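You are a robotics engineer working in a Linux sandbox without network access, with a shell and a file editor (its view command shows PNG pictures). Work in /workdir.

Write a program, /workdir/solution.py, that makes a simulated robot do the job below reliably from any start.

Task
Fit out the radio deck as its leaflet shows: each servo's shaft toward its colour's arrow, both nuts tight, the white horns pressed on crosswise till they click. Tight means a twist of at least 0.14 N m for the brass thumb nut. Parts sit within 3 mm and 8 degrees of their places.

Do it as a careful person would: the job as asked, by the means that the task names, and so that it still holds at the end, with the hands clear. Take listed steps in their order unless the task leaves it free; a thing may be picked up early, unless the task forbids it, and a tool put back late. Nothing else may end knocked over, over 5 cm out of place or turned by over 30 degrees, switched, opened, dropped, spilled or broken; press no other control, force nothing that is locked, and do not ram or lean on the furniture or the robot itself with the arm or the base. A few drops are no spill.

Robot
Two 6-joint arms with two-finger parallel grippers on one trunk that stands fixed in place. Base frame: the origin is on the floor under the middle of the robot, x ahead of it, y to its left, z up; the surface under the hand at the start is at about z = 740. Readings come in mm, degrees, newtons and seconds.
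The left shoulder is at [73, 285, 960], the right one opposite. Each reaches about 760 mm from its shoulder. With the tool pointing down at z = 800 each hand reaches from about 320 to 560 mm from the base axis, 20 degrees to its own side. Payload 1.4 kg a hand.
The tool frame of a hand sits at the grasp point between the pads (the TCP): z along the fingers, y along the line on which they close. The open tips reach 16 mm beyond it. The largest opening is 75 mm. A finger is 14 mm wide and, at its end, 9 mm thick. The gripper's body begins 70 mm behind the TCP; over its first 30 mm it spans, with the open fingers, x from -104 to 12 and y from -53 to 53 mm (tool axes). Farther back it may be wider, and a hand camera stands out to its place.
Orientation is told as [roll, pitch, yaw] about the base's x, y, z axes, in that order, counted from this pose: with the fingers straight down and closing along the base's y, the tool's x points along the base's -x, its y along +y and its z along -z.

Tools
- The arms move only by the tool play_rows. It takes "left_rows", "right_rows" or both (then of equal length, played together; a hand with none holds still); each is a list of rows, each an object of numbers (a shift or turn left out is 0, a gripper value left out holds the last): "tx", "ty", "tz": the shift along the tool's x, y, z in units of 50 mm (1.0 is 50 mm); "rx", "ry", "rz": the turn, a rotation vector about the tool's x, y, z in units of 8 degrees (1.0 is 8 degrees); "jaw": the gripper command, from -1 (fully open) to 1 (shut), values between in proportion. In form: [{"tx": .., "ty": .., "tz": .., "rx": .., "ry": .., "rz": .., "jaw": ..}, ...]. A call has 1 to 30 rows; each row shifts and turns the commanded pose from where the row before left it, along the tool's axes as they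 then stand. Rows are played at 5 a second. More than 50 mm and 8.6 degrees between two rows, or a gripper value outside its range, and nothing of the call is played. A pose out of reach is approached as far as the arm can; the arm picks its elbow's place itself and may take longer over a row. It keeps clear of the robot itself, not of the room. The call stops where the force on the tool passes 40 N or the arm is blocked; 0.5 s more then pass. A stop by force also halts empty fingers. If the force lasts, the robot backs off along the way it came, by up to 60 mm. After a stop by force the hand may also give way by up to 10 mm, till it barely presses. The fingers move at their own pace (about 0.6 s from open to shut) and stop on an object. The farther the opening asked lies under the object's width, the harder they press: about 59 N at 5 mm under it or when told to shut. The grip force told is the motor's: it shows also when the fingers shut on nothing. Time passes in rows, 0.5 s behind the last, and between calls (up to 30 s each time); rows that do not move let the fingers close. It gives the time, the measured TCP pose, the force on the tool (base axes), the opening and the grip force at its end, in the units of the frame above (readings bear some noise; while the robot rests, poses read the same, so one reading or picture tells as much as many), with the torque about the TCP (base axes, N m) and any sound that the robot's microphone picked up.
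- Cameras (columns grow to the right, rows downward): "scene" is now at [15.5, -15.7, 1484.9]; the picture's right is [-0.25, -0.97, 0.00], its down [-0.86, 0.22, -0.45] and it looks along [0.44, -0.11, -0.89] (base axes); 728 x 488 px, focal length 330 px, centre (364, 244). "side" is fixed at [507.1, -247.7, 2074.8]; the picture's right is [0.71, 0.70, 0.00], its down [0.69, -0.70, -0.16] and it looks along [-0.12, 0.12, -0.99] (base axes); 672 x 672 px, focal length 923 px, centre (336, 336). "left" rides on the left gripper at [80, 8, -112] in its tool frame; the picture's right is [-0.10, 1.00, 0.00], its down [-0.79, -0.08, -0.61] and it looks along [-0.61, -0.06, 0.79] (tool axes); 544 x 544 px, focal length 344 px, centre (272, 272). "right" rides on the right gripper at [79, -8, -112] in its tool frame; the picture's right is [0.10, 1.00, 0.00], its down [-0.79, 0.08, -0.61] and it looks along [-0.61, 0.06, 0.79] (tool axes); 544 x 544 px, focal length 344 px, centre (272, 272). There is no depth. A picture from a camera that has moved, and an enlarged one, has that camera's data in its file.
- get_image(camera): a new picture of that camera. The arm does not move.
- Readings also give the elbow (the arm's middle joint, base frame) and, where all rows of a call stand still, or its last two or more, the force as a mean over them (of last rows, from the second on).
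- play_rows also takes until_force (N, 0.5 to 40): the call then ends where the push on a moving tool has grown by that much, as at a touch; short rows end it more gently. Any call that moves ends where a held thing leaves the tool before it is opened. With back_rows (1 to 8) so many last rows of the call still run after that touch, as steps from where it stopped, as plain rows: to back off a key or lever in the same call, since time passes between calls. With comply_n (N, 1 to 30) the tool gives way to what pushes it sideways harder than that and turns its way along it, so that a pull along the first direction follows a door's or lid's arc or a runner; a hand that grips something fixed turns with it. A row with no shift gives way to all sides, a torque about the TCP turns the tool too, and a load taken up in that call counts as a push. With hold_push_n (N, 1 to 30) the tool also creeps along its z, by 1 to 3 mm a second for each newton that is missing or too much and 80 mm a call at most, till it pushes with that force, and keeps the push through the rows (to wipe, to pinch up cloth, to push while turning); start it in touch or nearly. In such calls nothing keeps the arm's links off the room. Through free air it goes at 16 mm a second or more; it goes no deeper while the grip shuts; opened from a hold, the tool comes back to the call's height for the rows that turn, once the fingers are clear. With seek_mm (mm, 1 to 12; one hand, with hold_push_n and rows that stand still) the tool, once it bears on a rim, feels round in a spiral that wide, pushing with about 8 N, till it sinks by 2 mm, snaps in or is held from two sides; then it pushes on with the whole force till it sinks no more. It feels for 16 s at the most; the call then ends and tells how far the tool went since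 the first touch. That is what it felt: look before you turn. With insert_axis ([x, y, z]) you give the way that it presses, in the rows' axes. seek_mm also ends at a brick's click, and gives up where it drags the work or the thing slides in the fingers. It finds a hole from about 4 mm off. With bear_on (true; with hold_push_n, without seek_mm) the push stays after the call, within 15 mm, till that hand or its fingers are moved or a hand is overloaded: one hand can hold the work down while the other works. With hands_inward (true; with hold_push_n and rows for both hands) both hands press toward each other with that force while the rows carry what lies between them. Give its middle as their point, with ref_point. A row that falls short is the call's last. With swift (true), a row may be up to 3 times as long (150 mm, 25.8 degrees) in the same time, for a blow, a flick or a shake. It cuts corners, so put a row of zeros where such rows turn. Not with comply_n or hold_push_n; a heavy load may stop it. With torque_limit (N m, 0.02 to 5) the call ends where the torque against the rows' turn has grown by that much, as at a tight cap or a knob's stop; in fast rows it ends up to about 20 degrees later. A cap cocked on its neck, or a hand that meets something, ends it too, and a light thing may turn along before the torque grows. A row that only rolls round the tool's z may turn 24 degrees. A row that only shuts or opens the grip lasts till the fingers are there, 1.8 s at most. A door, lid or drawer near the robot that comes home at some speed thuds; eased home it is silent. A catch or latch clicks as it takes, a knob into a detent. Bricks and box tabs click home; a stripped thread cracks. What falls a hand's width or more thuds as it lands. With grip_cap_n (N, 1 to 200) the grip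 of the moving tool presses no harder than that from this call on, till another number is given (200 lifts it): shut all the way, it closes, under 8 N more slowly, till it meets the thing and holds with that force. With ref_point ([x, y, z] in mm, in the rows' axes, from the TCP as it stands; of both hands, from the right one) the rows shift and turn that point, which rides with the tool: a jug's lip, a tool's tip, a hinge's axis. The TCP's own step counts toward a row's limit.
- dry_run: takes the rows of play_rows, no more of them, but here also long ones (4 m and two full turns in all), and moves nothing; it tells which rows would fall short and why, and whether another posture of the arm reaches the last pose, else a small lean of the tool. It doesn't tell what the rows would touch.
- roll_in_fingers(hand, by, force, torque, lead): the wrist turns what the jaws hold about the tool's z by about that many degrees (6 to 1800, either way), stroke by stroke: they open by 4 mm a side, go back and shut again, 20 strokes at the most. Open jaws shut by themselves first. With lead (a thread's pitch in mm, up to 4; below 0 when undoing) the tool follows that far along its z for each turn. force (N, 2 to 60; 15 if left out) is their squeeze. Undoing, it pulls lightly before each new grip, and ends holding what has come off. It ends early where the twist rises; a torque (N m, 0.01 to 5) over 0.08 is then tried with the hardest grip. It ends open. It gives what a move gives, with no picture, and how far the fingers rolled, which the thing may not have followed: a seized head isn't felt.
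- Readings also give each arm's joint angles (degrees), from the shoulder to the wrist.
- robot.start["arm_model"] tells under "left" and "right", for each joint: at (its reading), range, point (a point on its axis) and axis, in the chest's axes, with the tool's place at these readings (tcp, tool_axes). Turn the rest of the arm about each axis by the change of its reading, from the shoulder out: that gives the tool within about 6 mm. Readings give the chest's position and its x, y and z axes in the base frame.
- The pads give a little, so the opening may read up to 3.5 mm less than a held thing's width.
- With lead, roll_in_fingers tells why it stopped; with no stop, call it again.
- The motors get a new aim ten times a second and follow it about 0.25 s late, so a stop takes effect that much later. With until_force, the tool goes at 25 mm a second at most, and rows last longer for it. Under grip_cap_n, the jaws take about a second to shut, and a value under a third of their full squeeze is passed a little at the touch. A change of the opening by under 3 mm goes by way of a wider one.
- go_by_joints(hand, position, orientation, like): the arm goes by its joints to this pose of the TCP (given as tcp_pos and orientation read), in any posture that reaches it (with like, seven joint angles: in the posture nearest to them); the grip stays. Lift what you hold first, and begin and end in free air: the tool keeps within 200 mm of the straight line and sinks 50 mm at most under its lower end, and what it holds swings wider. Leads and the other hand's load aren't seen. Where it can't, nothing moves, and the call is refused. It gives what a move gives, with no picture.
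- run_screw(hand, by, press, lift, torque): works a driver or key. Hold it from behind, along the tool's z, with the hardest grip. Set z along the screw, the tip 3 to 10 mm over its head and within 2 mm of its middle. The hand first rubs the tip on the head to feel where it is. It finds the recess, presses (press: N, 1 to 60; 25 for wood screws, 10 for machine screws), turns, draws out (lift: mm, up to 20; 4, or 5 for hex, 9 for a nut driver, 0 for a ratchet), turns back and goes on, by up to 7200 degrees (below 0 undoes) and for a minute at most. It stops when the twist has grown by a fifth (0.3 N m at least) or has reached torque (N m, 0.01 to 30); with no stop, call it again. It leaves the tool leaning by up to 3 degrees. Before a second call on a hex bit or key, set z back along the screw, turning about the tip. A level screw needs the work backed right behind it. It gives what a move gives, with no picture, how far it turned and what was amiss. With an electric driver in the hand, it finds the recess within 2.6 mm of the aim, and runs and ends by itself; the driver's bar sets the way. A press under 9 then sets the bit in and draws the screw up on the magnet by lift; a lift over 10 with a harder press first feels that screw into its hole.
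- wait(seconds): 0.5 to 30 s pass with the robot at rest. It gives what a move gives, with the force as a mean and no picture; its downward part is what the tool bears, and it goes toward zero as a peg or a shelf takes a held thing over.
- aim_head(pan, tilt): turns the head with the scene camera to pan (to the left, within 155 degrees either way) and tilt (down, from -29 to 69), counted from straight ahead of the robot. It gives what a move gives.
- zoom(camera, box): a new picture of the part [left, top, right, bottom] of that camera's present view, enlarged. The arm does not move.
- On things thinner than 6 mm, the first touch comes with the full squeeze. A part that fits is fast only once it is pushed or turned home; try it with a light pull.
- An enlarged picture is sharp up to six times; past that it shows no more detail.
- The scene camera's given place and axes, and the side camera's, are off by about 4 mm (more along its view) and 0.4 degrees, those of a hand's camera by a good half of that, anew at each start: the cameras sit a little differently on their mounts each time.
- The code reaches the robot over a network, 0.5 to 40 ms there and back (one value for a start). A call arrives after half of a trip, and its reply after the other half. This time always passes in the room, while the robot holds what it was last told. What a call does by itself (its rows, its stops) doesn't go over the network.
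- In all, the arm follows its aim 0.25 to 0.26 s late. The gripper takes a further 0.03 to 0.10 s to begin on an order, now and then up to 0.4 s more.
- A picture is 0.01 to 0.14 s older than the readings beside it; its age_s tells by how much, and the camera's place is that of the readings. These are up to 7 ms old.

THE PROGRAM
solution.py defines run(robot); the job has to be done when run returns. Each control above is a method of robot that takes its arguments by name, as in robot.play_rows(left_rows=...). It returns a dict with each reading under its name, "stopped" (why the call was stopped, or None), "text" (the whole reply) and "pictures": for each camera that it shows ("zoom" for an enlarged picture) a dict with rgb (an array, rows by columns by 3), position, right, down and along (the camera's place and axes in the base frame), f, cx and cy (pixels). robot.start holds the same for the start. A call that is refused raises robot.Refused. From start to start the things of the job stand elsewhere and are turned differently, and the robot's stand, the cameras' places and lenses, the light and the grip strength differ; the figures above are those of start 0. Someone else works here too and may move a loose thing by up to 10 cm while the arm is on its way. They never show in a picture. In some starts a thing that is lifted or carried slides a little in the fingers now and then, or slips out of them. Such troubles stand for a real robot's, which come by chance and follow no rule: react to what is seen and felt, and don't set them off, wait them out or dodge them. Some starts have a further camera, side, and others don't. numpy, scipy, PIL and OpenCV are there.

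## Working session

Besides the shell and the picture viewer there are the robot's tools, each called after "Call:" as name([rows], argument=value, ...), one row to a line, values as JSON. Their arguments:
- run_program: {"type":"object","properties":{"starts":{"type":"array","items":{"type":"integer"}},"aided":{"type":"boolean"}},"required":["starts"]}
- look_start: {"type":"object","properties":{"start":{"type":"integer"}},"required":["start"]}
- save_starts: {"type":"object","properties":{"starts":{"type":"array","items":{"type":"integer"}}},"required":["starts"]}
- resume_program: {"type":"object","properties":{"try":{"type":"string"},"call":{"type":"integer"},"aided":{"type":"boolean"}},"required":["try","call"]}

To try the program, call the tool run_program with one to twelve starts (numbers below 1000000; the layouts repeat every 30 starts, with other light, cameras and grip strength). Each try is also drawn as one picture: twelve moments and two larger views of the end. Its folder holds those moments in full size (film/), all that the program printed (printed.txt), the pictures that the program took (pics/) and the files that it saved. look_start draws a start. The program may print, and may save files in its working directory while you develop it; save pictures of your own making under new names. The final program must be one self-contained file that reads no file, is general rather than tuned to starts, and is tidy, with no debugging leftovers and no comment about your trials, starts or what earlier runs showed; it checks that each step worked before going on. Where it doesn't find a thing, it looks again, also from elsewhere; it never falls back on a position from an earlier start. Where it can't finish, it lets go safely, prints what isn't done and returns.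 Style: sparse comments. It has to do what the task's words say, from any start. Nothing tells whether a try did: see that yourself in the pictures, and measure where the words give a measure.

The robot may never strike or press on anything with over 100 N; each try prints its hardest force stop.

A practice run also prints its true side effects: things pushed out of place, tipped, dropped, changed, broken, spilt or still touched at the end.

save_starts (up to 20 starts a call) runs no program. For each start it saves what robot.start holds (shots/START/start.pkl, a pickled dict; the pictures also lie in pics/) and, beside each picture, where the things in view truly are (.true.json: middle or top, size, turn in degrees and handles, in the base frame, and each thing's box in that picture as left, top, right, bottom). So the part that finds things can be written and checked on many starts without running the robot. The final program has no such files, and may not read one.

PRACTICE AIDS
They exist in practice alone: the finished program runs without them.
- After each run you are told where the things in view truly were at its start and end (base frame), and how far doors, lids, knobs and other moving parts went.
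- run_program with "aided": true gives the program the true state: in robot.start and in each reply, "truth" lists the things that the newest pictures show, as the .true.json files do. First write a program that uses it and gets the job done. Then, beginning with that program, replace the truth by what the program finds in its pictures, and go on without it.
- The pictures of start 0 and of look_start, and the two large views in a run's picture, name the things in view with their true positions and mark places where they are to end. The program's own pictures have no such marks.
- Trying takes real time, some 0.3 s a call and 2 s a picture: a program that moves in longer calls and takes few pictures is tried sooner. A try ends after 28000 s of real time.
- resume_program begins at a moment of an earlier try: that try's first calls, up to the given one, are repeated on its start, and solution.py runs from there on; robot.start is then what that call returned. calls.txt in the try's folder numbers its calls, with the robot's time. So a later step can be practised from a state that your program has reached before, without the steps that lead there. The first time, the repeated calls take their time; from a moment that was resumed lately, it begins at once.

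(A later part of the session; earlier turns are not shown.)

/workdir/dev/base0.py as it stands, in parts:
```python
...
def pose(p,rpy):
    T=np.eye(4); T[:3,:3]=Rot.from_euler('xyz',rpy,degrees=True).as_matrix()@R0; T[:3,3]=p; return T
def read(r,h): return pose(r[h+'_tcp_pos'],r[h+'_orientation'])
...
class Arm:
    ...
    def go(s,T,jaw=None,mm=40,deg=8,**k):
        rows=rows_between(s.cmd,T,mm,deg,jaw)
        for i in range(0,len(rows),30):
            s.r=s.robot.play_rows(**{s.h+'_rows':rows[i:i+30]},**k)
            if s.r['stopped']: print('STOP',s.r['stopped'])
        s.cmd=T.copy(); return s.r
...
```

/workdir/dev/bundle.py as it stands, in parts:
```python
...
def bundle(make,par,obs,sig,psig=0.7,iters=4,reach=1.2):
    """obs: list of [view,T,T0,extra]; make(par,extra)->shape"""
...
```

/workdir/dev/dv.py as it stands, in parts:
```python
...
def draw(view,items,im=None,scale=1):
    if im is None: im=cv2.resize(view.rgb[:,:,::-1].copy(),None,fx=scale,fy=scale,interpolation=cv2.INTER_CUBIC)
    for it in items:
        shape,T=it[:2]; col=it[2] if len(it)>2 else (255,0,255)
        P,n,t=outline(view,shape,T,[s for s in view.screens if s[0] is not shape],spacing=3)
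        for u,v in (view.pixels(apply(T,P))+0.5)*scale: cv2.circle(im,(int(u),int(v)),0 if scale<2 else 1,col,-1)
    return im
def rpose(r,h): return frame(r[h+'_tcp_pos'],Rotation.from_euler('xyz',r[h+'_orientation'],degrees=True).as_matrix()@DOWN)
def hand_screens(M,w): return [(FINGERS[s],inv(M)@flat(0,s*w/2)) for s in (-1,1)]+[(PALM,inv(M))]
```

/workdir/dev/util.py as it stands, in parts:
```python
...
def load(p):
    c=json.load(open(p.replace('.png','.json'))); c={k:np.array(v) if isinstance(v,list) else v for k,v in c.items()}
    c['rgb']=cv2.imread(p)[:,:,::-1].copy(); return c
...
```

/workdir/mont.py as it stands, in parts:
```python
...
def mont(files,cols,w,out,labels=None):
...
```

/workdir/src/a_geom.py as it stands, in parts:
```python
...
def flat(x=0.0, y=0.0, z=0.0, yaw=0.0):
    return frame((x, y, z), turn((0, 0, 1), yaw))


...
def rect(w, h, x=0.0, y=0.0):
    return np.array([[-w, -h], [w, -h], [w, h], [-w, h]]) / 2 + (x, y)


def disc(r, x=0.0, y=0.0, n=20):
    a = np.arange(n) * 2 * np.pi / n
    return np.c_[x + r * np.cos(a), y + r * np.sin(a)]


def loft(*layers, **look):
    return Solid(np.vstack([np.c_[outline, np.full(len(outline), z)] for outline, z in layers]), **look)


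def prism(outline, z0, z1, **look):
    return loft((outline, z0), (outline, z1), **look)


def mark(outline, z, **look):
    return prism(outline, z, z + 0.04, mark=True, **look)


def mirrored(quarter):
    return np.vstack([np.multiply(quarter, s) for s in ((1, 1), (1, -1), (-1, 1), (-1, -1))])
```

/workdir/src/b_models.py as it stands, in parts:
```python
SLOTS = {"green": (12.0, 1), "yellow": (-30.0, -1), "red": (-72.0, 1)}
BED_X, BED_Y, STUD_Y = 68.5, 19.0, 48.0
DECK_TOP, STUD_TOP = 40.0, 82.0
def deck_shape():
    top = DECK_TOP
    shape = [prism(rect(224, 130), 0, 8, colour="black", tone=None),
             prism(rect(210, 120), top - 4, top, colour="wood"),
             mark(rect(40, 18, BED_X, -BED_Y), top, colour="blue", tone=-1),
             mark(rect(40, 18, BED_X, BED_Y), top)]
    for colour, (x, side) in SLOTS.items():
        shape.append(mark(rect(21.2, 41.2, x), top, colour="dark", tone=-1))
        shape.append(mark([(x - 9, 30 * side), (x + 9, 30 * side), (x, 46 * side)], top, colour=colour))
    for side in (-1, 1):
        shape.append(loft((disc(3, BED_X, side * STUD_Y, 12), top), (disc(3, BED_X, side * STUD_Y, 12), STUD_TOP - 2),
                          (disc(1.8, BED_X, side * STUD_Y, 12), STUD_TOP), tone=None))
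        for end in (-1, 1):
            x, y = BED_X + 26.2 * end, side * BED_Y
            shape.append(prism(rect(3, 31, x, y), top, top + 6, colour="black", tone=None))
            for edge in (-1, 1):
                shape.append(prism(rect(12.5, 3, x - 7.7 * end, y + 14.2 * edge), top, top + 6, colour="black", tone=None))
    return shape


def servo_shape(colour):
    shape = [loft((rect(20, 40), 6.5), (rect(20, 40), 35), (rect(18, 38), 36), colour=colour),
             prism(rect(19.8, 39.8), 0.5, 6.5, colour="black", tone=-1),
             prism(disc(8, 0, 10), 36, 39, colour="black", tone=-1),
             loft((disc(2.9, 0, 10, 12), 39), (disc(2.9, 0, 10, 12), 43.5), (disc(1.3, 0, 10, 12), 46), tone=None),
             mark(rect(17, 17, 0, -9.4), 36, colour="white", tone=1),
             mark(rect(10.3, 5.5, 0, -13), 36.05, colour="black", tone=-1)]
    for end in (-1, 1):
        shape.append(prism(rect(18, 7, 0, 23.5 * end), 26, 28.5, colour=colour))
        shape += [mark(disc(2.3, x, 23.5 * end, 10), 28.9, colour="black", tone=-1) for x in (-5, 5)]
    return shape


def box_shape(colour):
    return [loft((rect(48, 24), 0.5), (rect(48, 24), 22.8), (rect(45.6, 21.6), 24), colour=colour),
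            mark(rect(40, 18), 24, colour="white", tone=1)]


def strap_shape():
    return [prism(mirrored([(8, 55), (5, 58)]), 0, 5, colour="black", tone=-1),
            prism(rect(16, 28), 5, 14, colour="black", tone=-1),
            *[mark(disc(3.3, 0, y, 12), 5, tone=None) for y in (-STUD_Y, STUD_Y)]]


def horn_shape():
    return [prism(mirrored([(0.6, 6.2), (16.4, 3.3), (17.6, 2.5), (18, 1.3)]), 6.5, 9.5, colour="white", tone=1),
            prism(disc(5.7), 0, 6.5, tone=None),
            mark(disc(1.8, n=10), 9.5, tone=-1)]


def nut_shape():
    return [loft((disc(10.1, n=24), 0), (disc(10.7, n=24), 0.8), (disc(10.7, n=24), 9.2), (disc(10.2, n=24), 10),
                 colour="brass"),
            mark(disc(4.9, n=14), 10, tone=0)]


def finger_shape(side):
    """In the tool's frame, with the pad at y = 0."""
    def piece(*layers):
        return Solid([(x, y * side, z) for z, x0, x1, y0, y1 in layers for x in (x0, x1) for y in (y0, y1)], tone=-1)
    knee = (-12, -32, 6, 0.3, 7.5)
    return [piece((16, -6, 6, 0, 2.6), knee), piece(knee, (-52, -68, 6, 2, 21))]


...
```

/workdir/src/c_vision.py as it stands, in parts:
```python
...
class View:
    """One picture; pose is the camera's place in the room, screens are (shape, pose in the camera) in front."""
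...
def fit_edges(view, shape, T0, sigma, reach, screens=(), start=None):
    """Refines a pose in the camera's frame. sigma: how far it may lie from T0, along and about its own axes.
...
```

```bash
cd /workdir && cat dev/dv.py dev/util.py dev/base0.py dev/bundle.py dev/e4.py dev/t3.py mont.py
```

```text
import sys,glob,pickle,json,os,time
sys.path.insert(0,'/workdir'); sys.path.insert(0,'/workdir/dev')
exec(''.join(open(f).read() for f in sorted(glob.glob('/workdir/src/[a-y]_*.py'))))
from mont import mont
from util import load
np.set_printoptions(precision=2,suppress=True,linewidth=170)
def draw(view,items,im=None,scale=1):
    if im is None: im=cv2.resize(view.rgb[:,:,::-1].copy(),None,fx=scale,fy=scale,interpolation=cv2.INTER_CUBIC)
    for it in items:
        shape,T=it[:2]; col=it[2] if len(it)>2 else (255,0,255)
        P,n,t=outline(view,shape,T,[s for s in view.screens if s[0] is not shape],spacing=3)
        for u,v in (view.pixels(apply(T,P))+0.5)*scale: cv2.circle(im,(int(u),int(v)),0 if scale<2 else 1,col,-1)
    return im
def rpose(r,h): return frame(r[h+'_tcp_pos'],Rotation.from_euler('xyz',r[h+'_orientation'],degrees=True).as_matrix()@DOWN)
def hand_screens(M,w): return [(FINGERS[s],inv(M)@flat(0,s*w/2)) for s in (-1,1)]+[(PALM,inv(M))]
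import numpy as np, cv2, json, pickle
def load(p):
    c=json.load(open(p.replace('.png','.json'))); c={k:np.array(v) if isinstance(v,list) else v for k,v in c.items()}
    c['rgb']=cv2.imread(p)[:,:,::-1].copy(); return c
def proj(c,P):
    d=np.asarray(P,float)-c['position']; z=d@c['along']
    return np.stack([c['cx']+c['f']*(d@c['right'])/z-0.5,c['cy']+c['f']*(d@c['down'])/z-0.5],-1)
def back(c,uv,z):
    uv=np.asarray(uv,float)+0.5
    d=c['along']+(uv[...,:1]-c['cx'])/c['f']*c['right']+(uv[...,1:]-c['cy'])/c['f']*c['down']
    return c['position']+d*((z-c['position'][2])/d[...,2:])
def rect(c,O,ex,ey,xr,yr,s,grid=10):
    xs=np.arange(xr[0]*s,xr[1]*s)/s; ys=np.arange(yr[1]*s,yr[0]*s,-1)/s
    X,Y=np.meshgrid(xs,ys); P=np.array(O)+X[...,None]*np.array(ex)+Y[...,None]*np.array(ey)
    uv=proj(c,P).astype(np.float32); im=cv2.remap(c['rgb'],uv[...,0],uv[...,1],cv2.INTER_CUBIC)[:,:,::-1].copy()
    if grid:
      ov=im.copy()
      for x in range(-300,300,grid):
        u=int(round((x-xr[0])*s)); cv2.line(ov,(u,0),(u,im.shape[0]),(255,255,0),1); cv2.putText(im,str(x),(u+2,12),0,0.4,(0,0,255),1)
        v=int(round((yr[1]-x)*s)); cv2.line(ov,(0,v),(im.shape[1],v),(255,255,0),1); cv2.putText(im,str(x),(2,v-2),0,0.4,(0,0,255),1)
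      im=cv2.addWeighted(im,0.7,ov,0.3,0)
    return im
import numpy as np, cv2, pickle, time
from scipy.spatial.transform import Rotation as Rot
R0=np.diag([-1.,1,-1])
def pose(p,rpy):
    T=np.eye(4); T[:3,:3]=Rot.from_euler('xyz',rpy,degrees=True).as_matrix()@R0; T[:3,3]=p; return T
def read(r,h): return pose(r[h+'_tcp_pos'],r[h+'_orientation'])
def rows_between(A,B,mm=40,deg=8,jaw=None):
    rv=Rot.from_matrix(A[:3,:3].T@B[:3,:3]).as_rotvec(degrees=True); d=B[:3,3]-A[:3,3]
    n=int(max(1,np.ceil(np.linalg.norm(d)/mm),np.ceil(np.linalg.norm(rv)/deg)))
    R=A[:3,:3]; dR=Rot.from_rotvec(rv/n,degrees=True).as_matrix(); rows=[]
    for i in range(n):
        t=R.T@d/n/50; w=rv/n/8
        row=dict(tx=float(t[0]),ty=float(t[1]),tz=float(t[2]),rx=float(w[0]),ry=float(w[1]),rz=float(w[2]))
        if jaw is not None: row['jaw']=jaw
        rows.append(row); R=R@dR
    return rows
class Arm:
    def __init__(s,robot,h): s.robot=robot; s.h=h; s.r=robot.start; s.cmd=read(s.r,h)
    def go(s,T,jaw=None,mm=40,deg=8,**k):
        rows=rows_between(s.cmd,T,mm,deg,jaw)
        for i in range(0,len(rows),30):
            s.r=s.robot.play_rows(**{s.h+'_rows':rows[i:i+30]},**k)
            if s.r['stopped']: print('STOP',s.r['stopped'])
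        s.cmd=T.copy(); return s.r
    def err(s):
        M=read(s.r,s.h); return np.round(np.r_[M[:3,3]-s.cmd[:3,3],Rot.from_matrix(M[:3,:3]@s.cmd[:3,:3].T).as_rotvec(degrees=True)],1)
from dv import *
def locate(shape,P):
    best=np.full(len(P),1e9); out=np.zeros((len(P),4))
    for k,s in enumerate(shape):
        if s.tone is None: continue
        a,b=s.edges[:,0],s.edges[:,1]; d=b-a
        t=np.clip(((P[:,None]-a)*d).sum(2)/(d*d).sum(1),0,1); dist=norm(P[:,None]-a-t[...,None]*d); j=dist.argmin(1); m=dist.min(1)<best
        ia=norm(a[:,None]-s.points).argmin(1); ib=norm(b[:,None]-s.points).argmin(1)
        out[m]=np.c_[np.full(len(P),k),ia[j],ib[j],t[np.arange(len(P)),j]][m]; best=np.minimum(best,dist.min(1))
    return out
def points(shape,loc):
    return np.array([shape[int(k)].points[int(a)]*(1-t)+shape[int(k)].points[int(b)]*t for k,a,b,t in loc])
def bundle(make,par,obs,sig,psig=0.7,iters=4,reach=1.2):
    """obs: list of [view,T,T0,extra]; make(par,extra)->shape"""
    keys=list(par); x0=np.array([par[k] for k in keys],float); x=x0.copy()
    for it in range(iters):
        A=np.eye(len(x))/psig**2; b=-(x-x0)/psig**2; rs=[]; sc=[]; cache={}
        for o in obs:
            v,T,T0,ex=o
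            if ex not in cache: cache[ex]=[make(dict(zip(keys,x+d)),ex) for d in np.r_[np.zeros((1,len(x))),np.eye(len(x))*0.01]]
            shapes=cache[ex]; sh=shapes[0]
            T,s,H=fit_edges(v,sh,T0,sig,reach,start=T); o[1]=T; sc.append(s)
            if s<0.4: continue
            P,n,tones=outline(v,sh,T,v.screens); Q=apply(T,P); uv=v.pixels(Q)
            R=max(3,int(reach*v.f/T[2,3])); wh,we=edge_candidates(v,uv,n,tones,R); like=we*np.exp(-.5*(wh/(R*0.6 if it<iters-1 else R*.4))**2); j=like.argmax(1); i=np.arange(len(P)); r=wh[i,j]; w=like[i,j]*40/len(P)/0.25
            g=np.c_[n*v.f,-((uv-v.centre)*n).sum(1)]/Q[:,2:]@T[:3,:3]; J=np.c_[g,np.radians(np.cross(P,g))]
            loc=locate(sh,P); P0=points(sh,loc); K=np.stack([((points(s_,loc)-P0)/0.01*g).sum(1) for s_ in shapes[1:]],1)
            Hp=J.T@(J*w[:,None])+np.diag(1/np.array(sig,float)**2); B=K.T@(J*w[:,None]); gp=J.T@(w*r)-offset(inv(T0)@T)/np.array(sig)**2
            A+=K.T@(K*w[:,None])-B@np.linalg.solve(Hp,B.T); b+=K.T@(w*r)-B@np.linalg.solve(Hp,gp); rs.append(np.sqrt((w*r*r).sum()/w.sum()))
        x+=np.linalg.solve(A,b)
    print('rms px %.2f'%np.mean(rs),'scores',np.array(sc)); print(', '.join('%s=%.2f(%.2f)'%(k,a,e) for k,a,e in zip(keys,x,np.sqrt(np.diag(np.linalg.inv(A))))))
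    return dict(zip(keys,x))
def run(robot):
    R=Arm(robot,'right'); L=Arm(robot,'left'); log=[]
    c=robot.start['pictures']['right']; T0=read(robot.start,'right'); C=np.eye(4); C[:3,:3]=np.c_[c['right'],c['down'],c['along']]; C[:3,3]=c['position']; M=np.linalg.inv(T0)@C
    def zoom(name,P,w):
        Q=(np.linalg.inv(read(R.r,'right')@M)@np.r_[P,1])[:3]; u,v=np.clip(272+343.9*Q[:2]/Q[2],w/2,544-w/2)
        r=robot.zoom(camera='right',box=[u-w/2,v-w/2,u+w/2,v+w/2]); log.append((name,R.r,r['pictures']['zoom']))
    L.go(pose([300,330,1000],[0,0,0]))
    for name,P,w,views in (('receiver',[323,-331,752],170,((0,0,0),(0,0,50),(0,-15,-20))),('strap',[426,-360,747],260,((0,0,0),(0,-10,60),(0,0,30))),
         ('blue',[515,-293,752],170,((0,-10,0),(0,-20,40),(0,-5,-50))),('horn',[454,-200,745],130,((0,0,0),(0,0,50),(0,0,-60),(0,-25,20))),
         ('nut',[446,-140,745],110,((0,0,0),(0,0,80),(0,-25,20))),('green',[480,-37,765],180,((0,-15,30),(0,-10,70),(10,-15,-20),(10,-10,120))),
         ('deck',[325,-238,790],330,((0,0,0),(0,0,80),(0,0,-60),(0,-25,0))),('deck',[325,-140,780],330,((0,0,0),(0,0,90),(0,-20,0)))):
        for o in views:
            T=pose(P,o); T[:3,3]-=T[:3,2]*(75 if name=='deck' else 55)
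            U=T.copy(); U[2,3]=890; R.go(U); R.go(T); R.go(T); zoom(name,P,w)
            if np.abs(R.err()).max()>6: print(name,o,R.err()); R.cmd=read(R.r,'right')
        U=R.cmd.copy(); U[2,3]=890; R.go(U)
    R.go(pose([400,-330,900],[0,0,0]))
    for jaw in (-1,-0.3,0.2,0.5,0.8):
        R.go(R.cmd,jaw=jaw);R.go(R.cmd);R.go(R.cmd)
        r=robot.zoom(camera='right',box=[152,170,392,410]); log.append(('fingers',R.r,r['pictures']['zoom']))
    pickle.dump(log,open('log.pkl','wb'))
from dv import *
out=pickle.load(open('/workdir/tmp/err1.pkl','rb')); D=flat(325,-170,740,-90)
data=[]
for k,st in enumerate(out):
    obs=out[st]
    M=frame(np.mean([(inv(rpose(o[0],'right'))@o[1])[:3,3] for o in obs],0),Rotation.from_matrix([(inv(rpose(o[0],'right'))@o[1])[:3,:3] for o in obs]).mean().as_matrix())
    prev=frame([330,-200,900],DOWN)
    for o in obs:
        T=o[1]@inv(M); q=joints('right',T)
        near=frame(T[:3,3]*0.9+0.1*prev[:3,3],T[:3,:3]@turn(offset(inv(T)@prev)[3:],0.1))
        d=np.tanh((q-joints('right',near))/0.1); prev=T
        if o[3]>0.9: data.append((k,q,d,M,o,np.linalg.cholesky(np.linalg.inv(np.linalg.inv(o[4])+np.diag([.15,.15,.15,.05,.05,.05])**2)).T))
def sag(q):
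    T=forward('right',q); r3=np.hypot(*(T[:2,3]-T[:2,:3]@[43.8,0,100]-BASE['right'][:2]))-20
    e=UPPER*np.sin(np.radians(q[1])); f=FORE*np.sin(np.radians(q[1]+q[2]-CRANK))
    return np.array([r3/400,(r3-e)/250,(r3-e-f)/100,np.sin(np.radians(q[4]))])
def model(x,k,q,d,M,mode):
    y=x[40+k*12:52+k*12]; dq=y[:6].copy(); s=sag(q)
    if 's' in mode: dq[1:5]+=x[:4]*s
    if 'd' in mode: dq+=x[4:10]*d
    if 'g' in mode: dq[3:5]+=x[10:12]*np.tanh(s[2:]*10)
    if 'q' in mode: dq+=x[12:18]*(q-[20,20,90,60,0,20])/50
    T=forward('right',q+dq)
    if 'b' in mode: T=step(x[18:24])@T
    if 'w' in mode: T=T@frame(-TOOL)@step(np.r_[x[24:27],x[27:30]])@frame(TOOL)
    return T@step(y[6:12])@M
for mode in ('s','sd','sdg','sdq','sdb','sdw','sdqb'):
    def res(x,raw=False):
        o_=[]
        for k,q,d,M,o,Lc in data:
            C=model(x,k,q,d,M,mode)
            if raw: 
                Tt=D@inv(o[2])@inv(M); Tm=C@inv(M); o_.append(np.r_[Tt[:3,3]-Tm[:3,3],Rotation.from_matrix(Tt[:3,:3]@Tm[:3,:3].T).as_rotvec(degrees=True)])
            else: o_.append(Lc@offset(inv(o[2])@inv(C)@D))
        return np.array(o_) if raw else np.r_[np.concatenate(o_),x[:40]/3,x[40:]/np.tile([2]*6+[1.5]*3+[0.25]*3,4)]
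    f=least_squares(res,np.zeros(88),max_nfev=5); print(mode,'cost %.0f'%(2*f.cost),f.x[:30][np.abs(f.x[:30])>1e-6],'rms',res(f.x,1).std(0))
print(f.x[40:].reshape(4,12))
import sys,cv2,numpy as np
def mont(files,cols,w,out,labels=None):
    ims=[]
    for i,f in enumerate(files):
        im=cv2.imread(f) if isinstance(f,str) else f
        h=int(im.shape[0]*w/im.shape[1]); im=cv2.resize(im,(w,h),interpolation=cv2.INTER_AREA if w<im.shape[1] else cv2.INTER_CUBIC)
        lab=labels[i] if labels else (f[-28:] if isinstance(f,str) else str(i))
        cv2.putText(im,lab,(3,14),0,0.45,(0,0,0),3);cv2.putText(im,lab,(3,14),0,0.45,(0,255,255),1)
        ims.append(im)
    H=max(i.shape[0] for i in ims)
    rows=(len(ims)+cols-1)//cols
    M=np.zeros((rows*H,cols*w,3),np.uint8)
    for k,im in enumerate(ims):
        r,c=divmod(k,cols); M[r*H:r*H+im.shape[0],c*w:(c+1)*w]=im
    cv2.imwrite(out,M)
if __name__=='__main__':
    mont(sys.argv[4:],int(sys.argv[2]),int(sys.argv[3]),sys.argv[1])
```

View /workdir/start0/pics/000_scene.png

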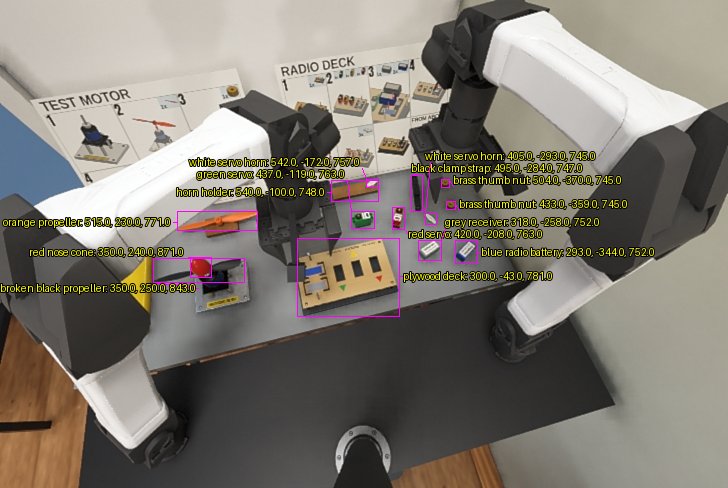

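```bash
cd /workdir && cat > dev/t4.py <<'E'
from dv import *
log=pickle.load(open('/workdir/runs/008_start2/log.pkl','rb'))
print([l[0] for l in log])
ims=[l[2]['rgb'][:,:,::-1].copy() for l in log]
sel=[0,2,3,4,6,9,10,12,13,15,16,17,19,20,23,28]
mont([ims[i] for i in sel],4,380,'/workdir/tmp/m.png',[str(i)+log[i][0] for i in sel])
E
cd dev && python t4.py; cat ../shots/2/pics/000_scene.true.json | head -c 3000
```

```text
['receiver', 'receiver', 'receiver', 'strap', 'strap', 'strap', 'blue', 'blue', 'blue', 'horn', 'horn', 'horn', 'horn', 'nut', 'nut', 'nut', 'green', 'green', 'green', 'green', 'deck', 'deck', 'deck', 'deck', 'deck', 'deck', 'deck', 'fingers', 'fingers', 'fingers', 'fingers', 'fingers']
{"time_s": 0.0, "things": [{"name": "plywood deck", "centre": [325.0, -170.0, 781.0], "size": [224.0, 130.0, 82.0], "yaw": -90.0, "tilt": 0, "foot_top_z": [740.0, 822.0], "box": [373, 264, 518, 385]}, {"name": "red servo", "centre": [347.0, 59.0, 763.0], "size": [20.0, 54.0, 46.0], "yaw": 114.0, "tilt": 0, "foot_top_z": [740.0, 786.0], "box": [340, 379, 393, 424]}, {"name": "yellow servo", "centre": [338.0, 126.0, 763.0], "size": [20.0, 54.0, 46.0], "yaw": -152.0, "tilt": 0, "foot_top_z": [740.0, 786.0], "box": [335, 405, 358, 467]}, {"name": "green servo", "centre": [480.0, -37.0, 763.0], "size": [20.0, 54.0, 46.0], "yaw": 160.0, "tilt": 0, "foot_top_z": [740.0, 786.0], "box": [277, 323, 320, 367]}, {"name": "blue radio battery", "centre": [515.0, -293.0, 752.0], "size": [48.0, 24.0, 24.0], "yaw": 71.0, "tilt": 0, "foot_top_z": [740.0, 764.0], "box": [342, 274, 374, 298]}, {"name": "grey receiver", "centre": [323.0, -331.0, 752.0], "size": [48.0, 24.0, 24.0], "yaw": -20.0, "tilt": 0, "foot_top_z": [740.0, 764.0]}, {"name": "black clamp strap", "centre": [426.0, -360.0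, 747.0], "size": [16.0, 116.0, 14.0], "yaw": 169.0, "tilt": 0, "foot_top_z": [740.0, 754.0], "box": [403, 276, 445, 299]}, {"name": "white servo horn", "centre": [535.0, 92.0, 745.0], "size": [36.0, 12.0, 10.0], "yaw": 16.0, "tilt": 0, "foot_top_z": [740.0, 749.0], "box": [181, 387, 214, 400]}, {"name": "white servo horn", "centre": [454.0, -200.0, 745.0], "size": [36.0, 12.0, 10.0], "yaw": 43.0, "tilt": 0, "foot_top_z": [740.0, 749.0], "box": [358, 311, 383, 321]}, {"name": "white servo horn", "centre": [390.0, -20.0, 745.0], "size": [36.0, 12.0, 10.0], "yaw": 162.0, "tilt": 0, "foot_top_z": [740.0, 749.0], "box": [347, 367, 372, 382]}, {"name": "brass thumb nut", "centre": [246.0, -346.0, 745.0], "size": [22.0, 21.0, 10.0], "yaw": -125.0, "tilt": 0, "foot_top_z": [740.0, 750.0], "box": [528, 299, 543, 310]}, {"name": "brass thumb nut", "centre": [446.0, -140.0, 745.0], "size": [22.0, 21.0, 10.0], "yaw": -19.0, "tilt": 0, "foot_top_z": [740.0, 750.0], "box": [350, 325, 367, 338]}, {"name": "red nose cone", "centre": [350.0, 240.0, 871.0], "size": [35.0, 33.0, 42.0], "yaw": -90.0, "tilt": 0, "foot_top_z": [850.0, 892.0], "box": [242, 350, 290, 413]}, {"name": "broken black propeller", "centre": [350.0, 250.0, 843.0], "size": [184.0, 19.0, 11.0], "yaw": -90.0, "tilt": 0, "foot_top_z": [838.0, 849.0], "box": [178, 363, 319, 485]}, {"name": "horn holder", "centre": [540.0, -100.0, 748.0], "size": [170.0, 36.0, 17.0], "yaw": -90.0, "tilt": 0, "foot_top_z": [740.0, 757.0], "box": [236, 304, 323, 359]}, {"name": "orange propeller", "centre": [515.0, 230.0, 771.0], "size": [203.0, 19.0, 11.0], "yaw": -90.0, "tilt": 0, "foot_top_z": [766.0, 777.0], "box": [39, 389, 191, 488]}]}
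```

View /workdir/tmp/m.png

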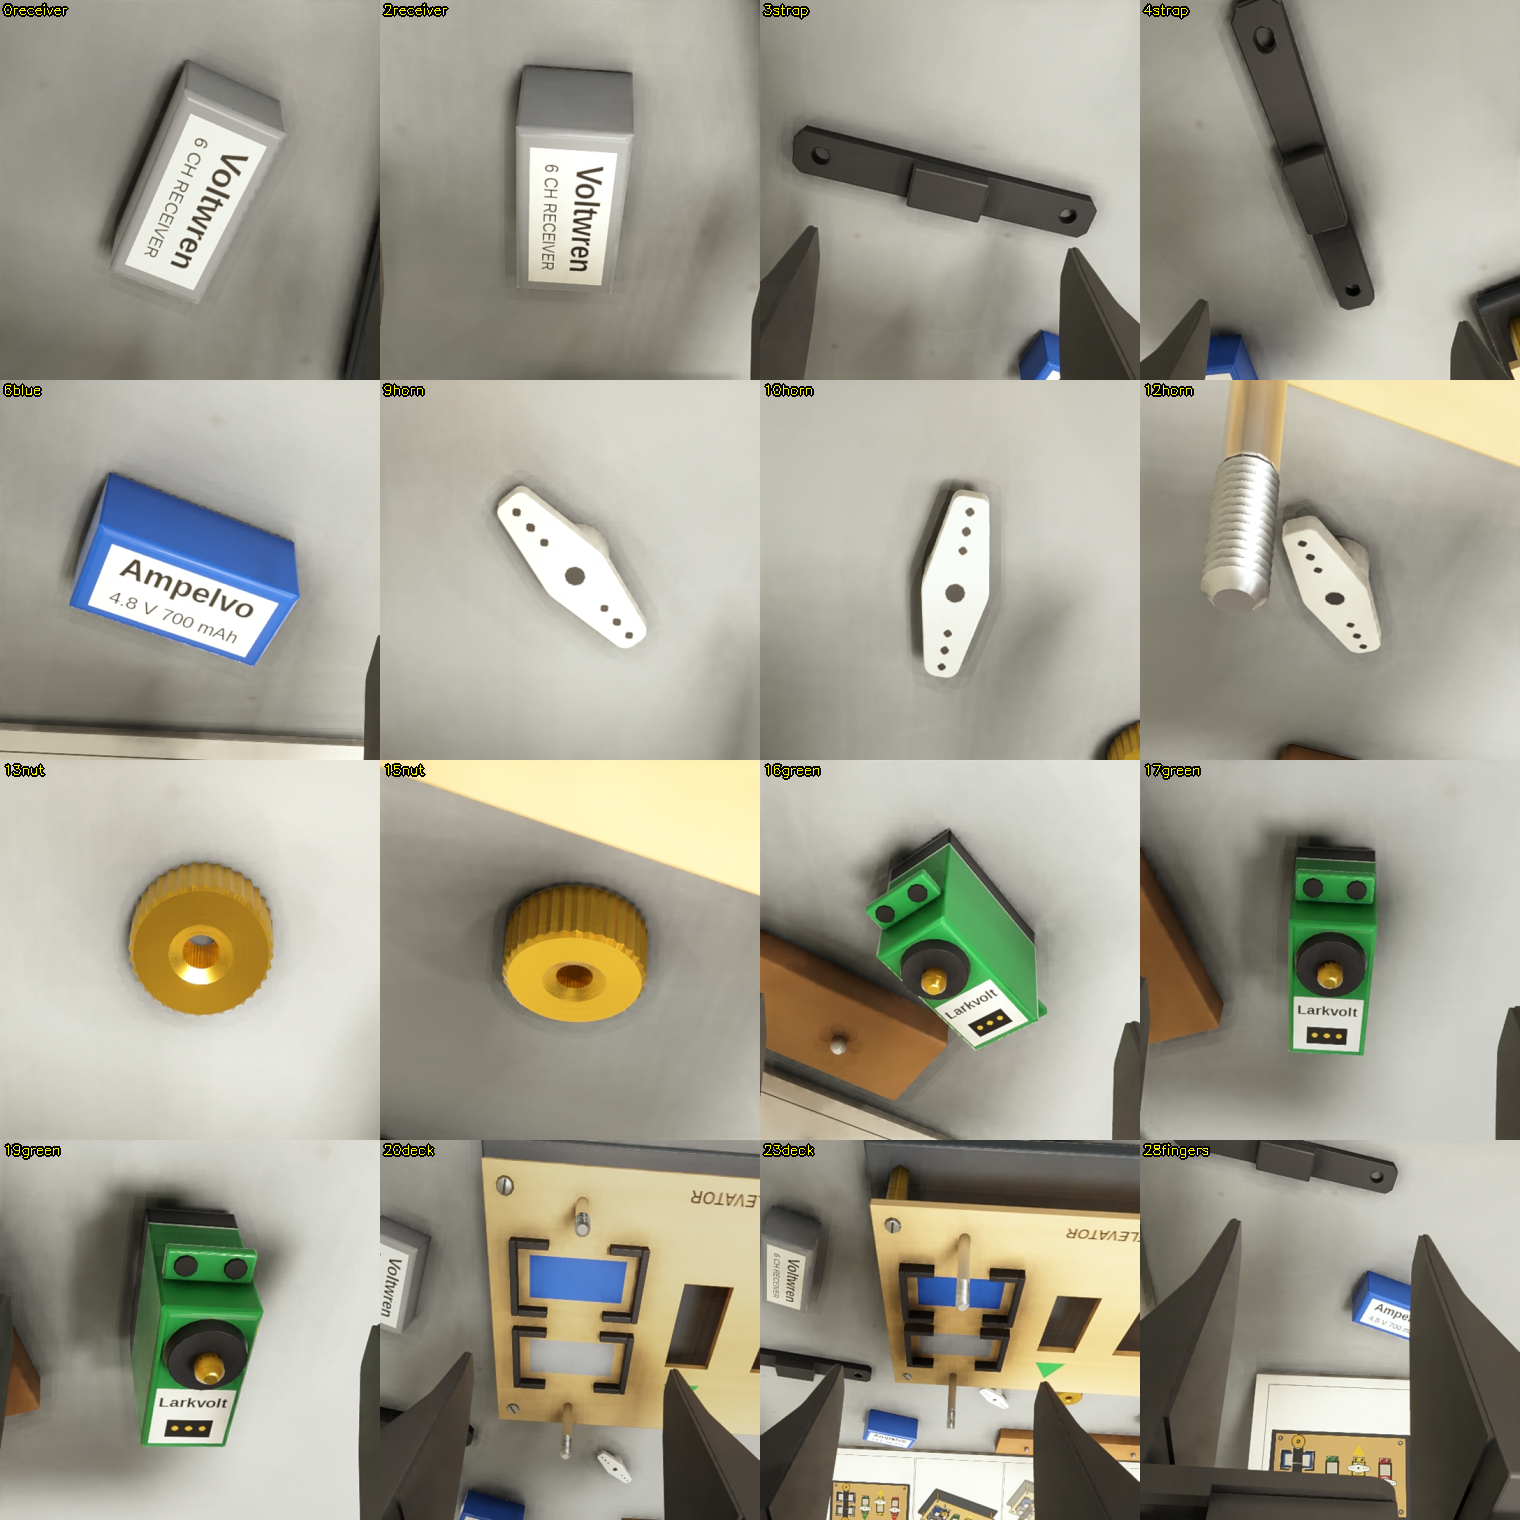

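```bash
cd /workdir && cat dev/t2.py && cat > dev/t5.py <<'E'
from bundle import *
def make(p,ex):
    top=40.0
    shape=[prism(rect(224,130),0,8,tone=None),
      prism(rect(210,p['ph']),top-p['pt'],top),
      mark(rect(p['bw'],p['bh'],p['bx'],-p['by']),top+0.2,tone=-1),mark(rect(p['bw'],p['bh'],p['bx'],p['by']),top+0.2)]
    for k,side in (('g',1),('y',-1),('r',1)):
        x=p['x'+k]
        shape.append(mark(rect(p['sw'],p['sh'],x),top,tone=-1))
        shape.append(mark([(x-p['aw'],p['a0']*side),(x+p['aw'],p['a0']*side),(x,p['a1']*side)],top+0.2))
    for side in (-1,1):
        c=lambda r:disc(r,p['tx'],side*p['ty'],12)
        shape.append(loft((c(p['tr']),top),(c(p['tr']),p['tz']-2),(c(p['tr']-1.2),p['tz'])))
        for end in (-1,1):
            shape.append(mark(disc(p['cr'],end*p['cx'],side*p['cy'],12),top+p['cz']))
            x,y=p['bx']+p['rx']*end,side*p['by']
            shape.append(prism(rect(p['rt'],2*p['ry']+p['rt'],x,y),top,top+p['rz'],tone=-1))
            for e in (-1,1):
                shape.append(prism(rect(p['rl'],p['rt'],x-(p['rl']/2+p['rt']/2)*end,y+p['ry']*e),top,top+p['rz'],tone=-1))
    return shape
par=dict(ph=120,pt=4,bw=40,bh=18,bx=68.5,by=19,xg=12,xy=-30,xr=-72,sw=21.2,sh=41.2,aw=9,a0=30,a1=46,tx=68.5,ty=48,tr=3,tz=82,cr=4,cx=97,cy=52,cz=0.5,rx=26.2,ry=14.2,rt=3,rz=6,rl=12.5)
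obs=[]; D=flat(325,-170,740,-90)
for st in (2,32):
    raw=[(r,p) for n,r,p in pickle.load(open(f'/workdir/runs/008_start{st}/log.pkl','rb')) if n=='deck']+[(r,p) for h,r,p in pickle.load(open(f'/workdir/runs/004_start{st}/log.pkl','rb')) if h=='right']
    for r,p in raw:
        v=View(p); M=inv(rpose(r,'right'))@v.told; v.screens=hand_screens(M,r['right_grip_width'])
        T0=inv(v.told)@D
        T,s,H=fit_edges(v,DECK,T0,[12,12,8,3,3,4],14)
        if s>0.8: obs.append([v,T,T0,0])
print(len(obs))
p=bundle(make,par,obs,[20,20,20,5,5,5],iters=4)
sh=make(p,0)
cv2.imwrite('/workdir/tmp/m.png',np.hstack([draw(o[0],[(sh,o[1])],scale=1.4) for o in (obs[0],obs[2])]))
E
cd dev && time python t5.py
```

```text
from dv import *
out=pickle.load(open('/workdir/tmp/err1.pkl','rb')); D=flat(325,-170,740,-90)
for r,told,T,s,H in out[2][7:12]:
    Tr=rpose(r,'right'); q=joints('right',Tr); print(q-np.delete(r['right_joint angles'],2),offset(inv(Tr)@forward('right',q)),offset(inv(Tr)@told))
for st in out:
    obs=[o for o in out[st] if o[3]>0.9]
    M=frame(np.mean([(inv(rpose(o[0],'right'))@o[1])[:3,3] for o in obs],0),Rotation.from_matrix([(inv(rpose(o[0],'right'))@o[1])[:3,:3] for o in obs]).mean().as_matrix())
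    qs=[joints('right',o[1]@inv(M)) for o in obs]
    def sag(q):
        T=forward('right',q); r3=np.hypot(*(T[:2,3]-T[:2,:3]@[43.8,0,100]-BASE['right'][:2]))-20
        e=UPPER*np.sin(np.radians(q[1])); f=FORE*np.sin(np.radians(q[1]+q[2]-CRANK))
        return np.array([r3/400,(r3-e)/250,(r3-e-f)/100,np.sin(np.radians(q[4]))])
    def model(x,q,mode):
        dq=x[:6].copy()
        if 's' in mode: dq[1:5]+=x[12:16]*sag(q)
        T=forward('right',q+dq)
        if 'b' in mode: T=step(x[16:22])@T
        return T@step(x[6:12])@M
    for mode in ('','s','b','sb'):
        def res(x,raw=False):
            o_=[]
            for o,q in zip(obs,qs):
                e=offset(inv(o[2])@inv(model(x,q,mode))@D)
                if raw: 
                    Tt=D@inv(o[2])@inv(M); Tm=model(x,q,mode)@inv(M); o_.append(np.r_[Tt[:3,3]-Tm[:3,3],Rotation.from_matrix(Tt[:3,:3]@Tm[:3,:3].T).as_rotvec(degrees=True)])
                else: o_.append(np.linalg.cholesky(np.linalg.inv(np.linalg.inv(o[4])+np.diag([.3,.3,.3,.1,.1,.1])**2)).T@e)
            return np.array(o_) if raw else np.r_[np.concatenate(o_),x/np.r_[[3]*6,[2]*3,[1]*3,[2]*4,[5]*3,[3]*3]]
        f=least_squares(res,np.zeros(22)); print(st,mode,'cost %.0f'%(2*f.cost),f.x,'rms',res(f.x,1).std(0))
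    if st==2: print(res(f.x,1))
44
rms px 0.30 scores [0.95 0.97 0.97 0.93 0.97 0.98 0.95 0.97 0.98 0.99 0.93 0.98 0.96 0.98 0.97 0.96 0.91 0.96 0.94 0.99 0.96 0.94 0.93 0.97 0.97 0.94 0.97 0.98 0.96 0.97 0.98 0.99 0.94
 0.98 0.96 0.97 0.98 0.96 0.92 0.95 0.94 0.99 0.96 0.94]
ph=119.86(0.06), pt=4.14(0.10), bw=39.92(0.07), bh=17.85(0.05), bx=68.06(0.04), by=18.99(0.02), xg=12.01(0.05), xy=-29.92(0.05), xr=-71.93(0.05), sw=20.85(0.03), sh=40.72(0.05), aw=8.79(0.07), a0=30.18(0.04), a1=45.75(0.12), tx=68.07(0.05), ty=48.00(0.05), tr=2.35(0.03), tz=80.16(0.31), cr=3.40(0.03), cx=97.00(0.06), cy=51.96(0.05), cz=-0.06(0.10), rx=26.10(0.02), ry=14.10(0.02), rt=2.70(0.03), rz=5.64(0.07), rl=12.50(0.05)
real	0m36.483s
user	0m35.142s
sys	0m1.484s
```

```bash
cd /workdir && cat > dev/t6.py <<'E'
from bundle import *
def servo(p,ex):
    s=[loft((rect(20,40),p['b']),(rect(20,40),p['t']-p['c']),(rect(20-2*p['c'],40-2*p['c']),p['t'])),
       loft((rect(p['bw0'],p['bw0']+20),0),(rect(p['bw'],p['bw']+20),2.5),(rect(p['bw'],p['bw']+20),p['b']),tone=-1),
       prism(disc(p['br'],0,p['by']),p['t'],p['bz'],tone=-1),
       loft((disc(p['sr'],0,p['by'],12),p['bz']),(disc(p['sr'],0,p['by'],12),p['sz']),(disc(p['sr2'],0,p['by'],12),46),tone=1),
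       mark(rect(p['lw'],p['lh'],0,p['ly']),p['t']+0.1,tone=1),mark(rect(p['pw'],p['pl'],0,p['py']),p['t']+0.2,tone=-1)]
    for end in (-1,1):
        s.append(prism(rect(p['fw'],7,0,23.5*end),p['f0'],p['f1']))
        s+=[mark(disc(p['gr'],x*p['gx'],p['gy']*end,10),p['f1']+p['gz'],tone=-1) for x in (-1,1)]
    return s
P_servo=dict(b=6.5,t=36,c=0.8,bw0=19,bw=19.8,br=8,by=10,bz=39,sr=2.9,sz=43.5,sr2=1.3,lw=17,lh=17,ly=-9.4,pw=10.3,pl=5.5,py=-13,fw=18,f0=26,f1=28.5,gr=2.3,gx=5,gy=23.5,gz=0.4)
def box(p,ex): return [loft((rect(48,24),p['b']),(rect(48,24),24-p['c']),(rect(48-2*p['c'],24-2*p['c']),24)),mark(rect(p['lw'],p['lh']),24.1,tone=1)]
P_box=dict(b=0.5,c=1.2,lw=40,lh=18)
def strap(p,ex): return [prism(mirrored([(p['w'],p['e']),(p['e2'],58)]),0,p['t'],tone=-1),prism(rect(p['bw'],p['bl']),p['t'],14,tone=0),*[mark(disc(p['hr'],0,y*p['hy'],12),p['t']) for y in (-1,1)]]
P_strap=dict(w=8,e=55,e2=5,t=5,bw=16,bl=28,hr=3.3,hy=48)
def horn(p,ex): return [prism(mirrored([(0.6,p['w']),(16.4,p['w2']),(17.6,p['w3']),(18,1.3)]),p['z0'],9.5,tone=1),prism(disc(p['hr']),0,p['z0'],tone=0),mark(disc(p['dr'],n=10),9.5,tone=-1),*[mark(disc(p['d'],s*p[k],0,6),9.5,tone=-1) for s in (-1,1) for k in ('d1','d2','d3')]]
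P_horn=dict(w=6.2,w2=3.3,w3=2.5,z0=6.5,hr=5.7,dr=1.8,d=0.8,d1=8.3,d2=11.9,d3=15.5)
def nut(p,ex): return [loft((disc(p['r0'],n=24),0),(disc(10.7,n=24),0.8),(disc(10.7,n=24),9.2),(disc(p['r1'],n=24),p['h'])),mark(disc(p['c'],n=14),p['h'])]
P_nut=dict(r0=10.1,r1=10.2,h=10,c=4.9)
jobs=[('green',servo,P_servo,flat(480,-37,740,160)),('blue',box,P_box,flat(515,-293,740,71)),('receiver',box,P_box,flat(323,-331,740,-20)),('strap',strap,P_strap,flat(426,-360,740,169)),('horn',horn,P_horn,flat(454,-200,740,43)),('nut',nut,P_nut,flat(446,-140,740,0))]
ims=[]
for name,make,par,D in jobs:
    obs=[]; sh=make(par,0)
    for st in (2,32):
        for n,r,p in pickle.load(open(f'/workdir/runs/008_start{st}/log.pkl','rb')):
            if n!=name: continue
            v=View(p); M=inv(rpose(r,'right'))@v.told; v.screens=hand_screens(M,r['right_grip_width'])
            T0=inv(v.told)@D; best=None
            for dx,dy in itertools.product((-10,-5,0,5,10),repeat=2):
                T,s,H=fit_edges(v,sh,T0,[12,12,8,2,2,4],4,start=T0@flat(dx,dy))
                if best is None or s>best[1]: best=T,s
            if best[1]>0.6: obs.append([v,best[0],T0,0])
    print(name,len(obs)); p=bundle(make,par,obs,[20,20,20,4,4,5],iters=4,reach=0.8); sh=make(p,0)
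    ims.append(draw(obs[0][0],[(sh,obs[0][1])]))
mont(ims,3,500,'/workdir/tmp/m.png')
E
cd dev && time python t6.py
```

```text
green 8
rms px 0.60 scores [0.92 0.92 0.84 0.88 0.93 0.95 0.84 0.86]
b=5.61(0.12), t=36.37(0.14), c=1.06(0.06), bw0=19.99(0.12), bw=20.11(0.10), br=8.28(0.03), by=9.91(0.05), bz=39.15(0.14), sr=2.91(0.04), sz=43.11(0.16), sr2=0.27(0.17), lw=17.24(0.05), lh=17.14(0.05), ly=-9.26(0.05), pw=10.24(0.08), pl=5.46(0.06), py=-12.85(0.05), fw=17.88(0.06), f0=24.60(0.14), f1=27.07(0.13), gr=2.52(0.02), gx=5.04(0.02), gy=23.86(0.04), gz=0.29(0.07)
blue 6
rms px 0.40 scores [0.97 0.99 0.99 0.99 0.99 0.99]
b=1.04(0.08), c=1.39(0.04), lw=40.38(0.05), lh=18.15(0.04)
receiver 6
rms px 0.25 scores [0.95 0.97 0.97 0.99 0.96 0.99]
b=0.76(0.09), c=1.10(0.06), lw=40.01(0.06), lh=18.05(0.03)
strap 6
rms px 0.34 scores [0.98 0.93 0.94 0.98 0.9  0.91]
w=7.98(0.03), e=55.03(0.12), e2=5.12(0.13), t=5.94(0.14), bw=15.28(0.06), bl=28.07(0.09), hr=3.26(0.03), hy=48.11(0.06)
horn 8
rms px 0.49 scores [0.95 0.98 0.93 0.94 0.96 0.97 0.92 0.94]
w=6.09(0.02), w2=3.16(0.01), w3=2.69(0.03), z0=5.79(0.04), hr=5.67(0.03), dr=1.86(0.01), d=0.81(0.01), d1=8.39(0.02), d2=12.04(0.02), d3=15.68(0.03)
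nut 6
rms px 0.97 scores [0.78 0.76 0.86 0.77 0.79 0.86]
r0=9.91(0.05), r1=10.20(0.04), h=9.94(0.04), c=4.97(0.01)
real	0m50.265s
user	0m49.995s
sys	0m0.381s
```

```bash
cd /workdir
python - <<'E'
s=open('/workdir/src/b_models.py').read()
s=s.replace('68.5, 19.0, 48.0','68.0, 19.0, 48.0').replace('rect(21.2, 41.2, x)','rect(20.85, 40.8, x)')
s=s.replace('[(x - 9, 30 * side), (x + 9, 30 * side), (x, 46 * side)], top,','[(x - 8.9, 30.1 * side), (x + 8.9, 30.1 * side), (x, 45.9 * side)], top + 0.2,')
s=s.replace('-BED_Y), top, colour','-BED_Y), top + 0.2, colour').replace('BED_X, BED_Y), top)','BED_X, BED_Y), top + 0.2)')
s=s.replace('''        shape.append(loft((disc(3, BED_X, side * STUD_Y, 12), top), (disc(3, BED_X, side * STUD_Y, 12), STUD_TOP - 2),
                          (disc(1.8, BED_X, side * STUD_Y, 12), STUD_TOP), tone=None))''','''        stud = disc(2.5, BED_X, side * STUD_Y, 12)
        shape.append(loft((stud, top), (stud, STUD_TOP - 1.5), (disc(1.4, BED_X, side * STUD_Y, 12), STUD_TOP), tone=None))''')
s=s.replace('26.2 * end','26.1 * end').replace('rect(3, 31, x, y), top, top + 6, colour="black", tone=None','rect(2.8, 31, x, y), top, top + 5.7, colour="black", tone=-1')
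s=s.replace('rect(12.5, 3, x - 7.7 * end, y + 14.2 * edge), top, top + 6, colour="black", tone=None','rect(12.5, 2.8, x - 7.6 * end, y + 14.1 * edge), top, top + 5.7, tone=-1')
a=s.index('def servo_shape'); b=s.index('def finger_shape')
s=s[:a]+'''def servo_shape(colour):
    shape = [loft((rect(20, 40), 5.7), (rect(20, 40), 35.2), (rect(18, 38), 36.2), colour=colour),
             prism(rect(20, 40), 0, 5.7, colour="black", tone=-1),
             prism(disc(8.25, 0, 10), 36.2, 39.1, colour="black", tone=-1),
             loft((disc(2.9, 0, 10, 12), 39.1), (disc(2.9, 0, 10, 12), 43.5), (disc(1.3, 0, 10, 12), 46), tone=None),
             mark(rect(17.1, 17.1, 0, -9.3), 36.3, colour="white", tone=1),
             mark(rect(10.2, 5.5, 0, -12.9), 36.4, colour="black", tone=-1)]
    for end in (-1, 1):
        shape.append(prism(rect(18, 7, 0, 23.5 * end), 24.5, 27, colour=colour))
        shape += [mark(disc(2.5, x, 23.9 * end, 10), 27.3, colour="black", tone=-1) for x in (-5, 5)]
    return shape


def box_shape(colour):
    return [loft((rect(48, 24), 0.8), (rect(48, 24), 22.8), (rect(45.6, 21.6), 24), colour=colour),
            mark(rect(40.1, 18.05), 24.1, colour="white", tone=1)]


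def strap_shape():
    return [prism(mirrored([(8, 55), (5, 58)]), 0, 6, colour="black", tone=-1),
            prism(rect(15.4, 28), 6, 14, colour="black", tone=0),
            *[mark(disc(3.25, 0, y, 12), 6) for y in (-STUD_Y, STUD_Y)]]


def horn_shape():
    return [prism(mirrored([(0.6, 6.1), (16.4, 3.2), (17.6, 2.6), (18, 1.3)]), 5.9, 9.5, colour="white", tone=1),
            prism(disc(5.7), 0, 5.9, tone=None),
            mark(disc(1.85, n=10), 9.5, tone=-1),
            *[mark(disc(0.8, x * end, 0, 6), 9.5, tone=-1) for x in (8.4, 12.04, 15.68) for end in (-1, 1)]]


def nut_shape():
    return [loft((disc(9.9, n=24), 0), (disc(10.7, n=24), 0.8), (disc(10.7, n=24), 9.2), (disc(10.2, n=24), 10),
                 colour="brass"),
            mark(disc(4.97, n=14), 10, tone=0)]


'''+s[b:]
open('/workdir/src/b_models.py','w').write(s)
E
cat > dev/e5.py <<'E'
def run(robot):
    R=Arm(robot,'right'); L=Arm(robot,'left'); log=[]
    L.go(pose([300,330,1000],[0,0,0]))
    T=pose([325,-190,850],[0,0,0]); R.go(T); R.go(T)
    def rec(tag,pic=False):
        p=robot.get_image(camera='right')['pictures']['right'] if pic else None
        log.append((tag,R.cmd.copy(),R.r,p))
    rec('s',True)
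    for ax in range(4):
        for d in [1]*8+[-1]*16+[1]*8:
            T=T.copy()
            if ax<3: T[ax,3]+=d*1.0
            else: T[:3,:3]=Rot.from_euler('z',d*0.5,degrees=True).as_matrix()@T[:3,:3]
            R.go(T); rec(ax,ax<3 and len(log)%2==0)
    for i in range(4):
        R.r=robot.wait(seconds=2); rec('w')
    rng=np.random.default_rng(0)
    for i in range(80):
        U=T.copy(); s=rng.choice([1,3,8]); U[:3,3]+=rng.normal(0,s,3).clip(-12,12); U[:3,:3]=Rot.from_rotvec(rng.normal(0,s/3,3),degrees=True).as_matrix()@U[:3,:3]
        R.go(U); rec('r')
    print(R.r['text'])
    pickle.dump(log,open('log.pkl','wb'))
E
cat dev/base0.py dev/e5.py > solution.py
```

```text
(no output)
```

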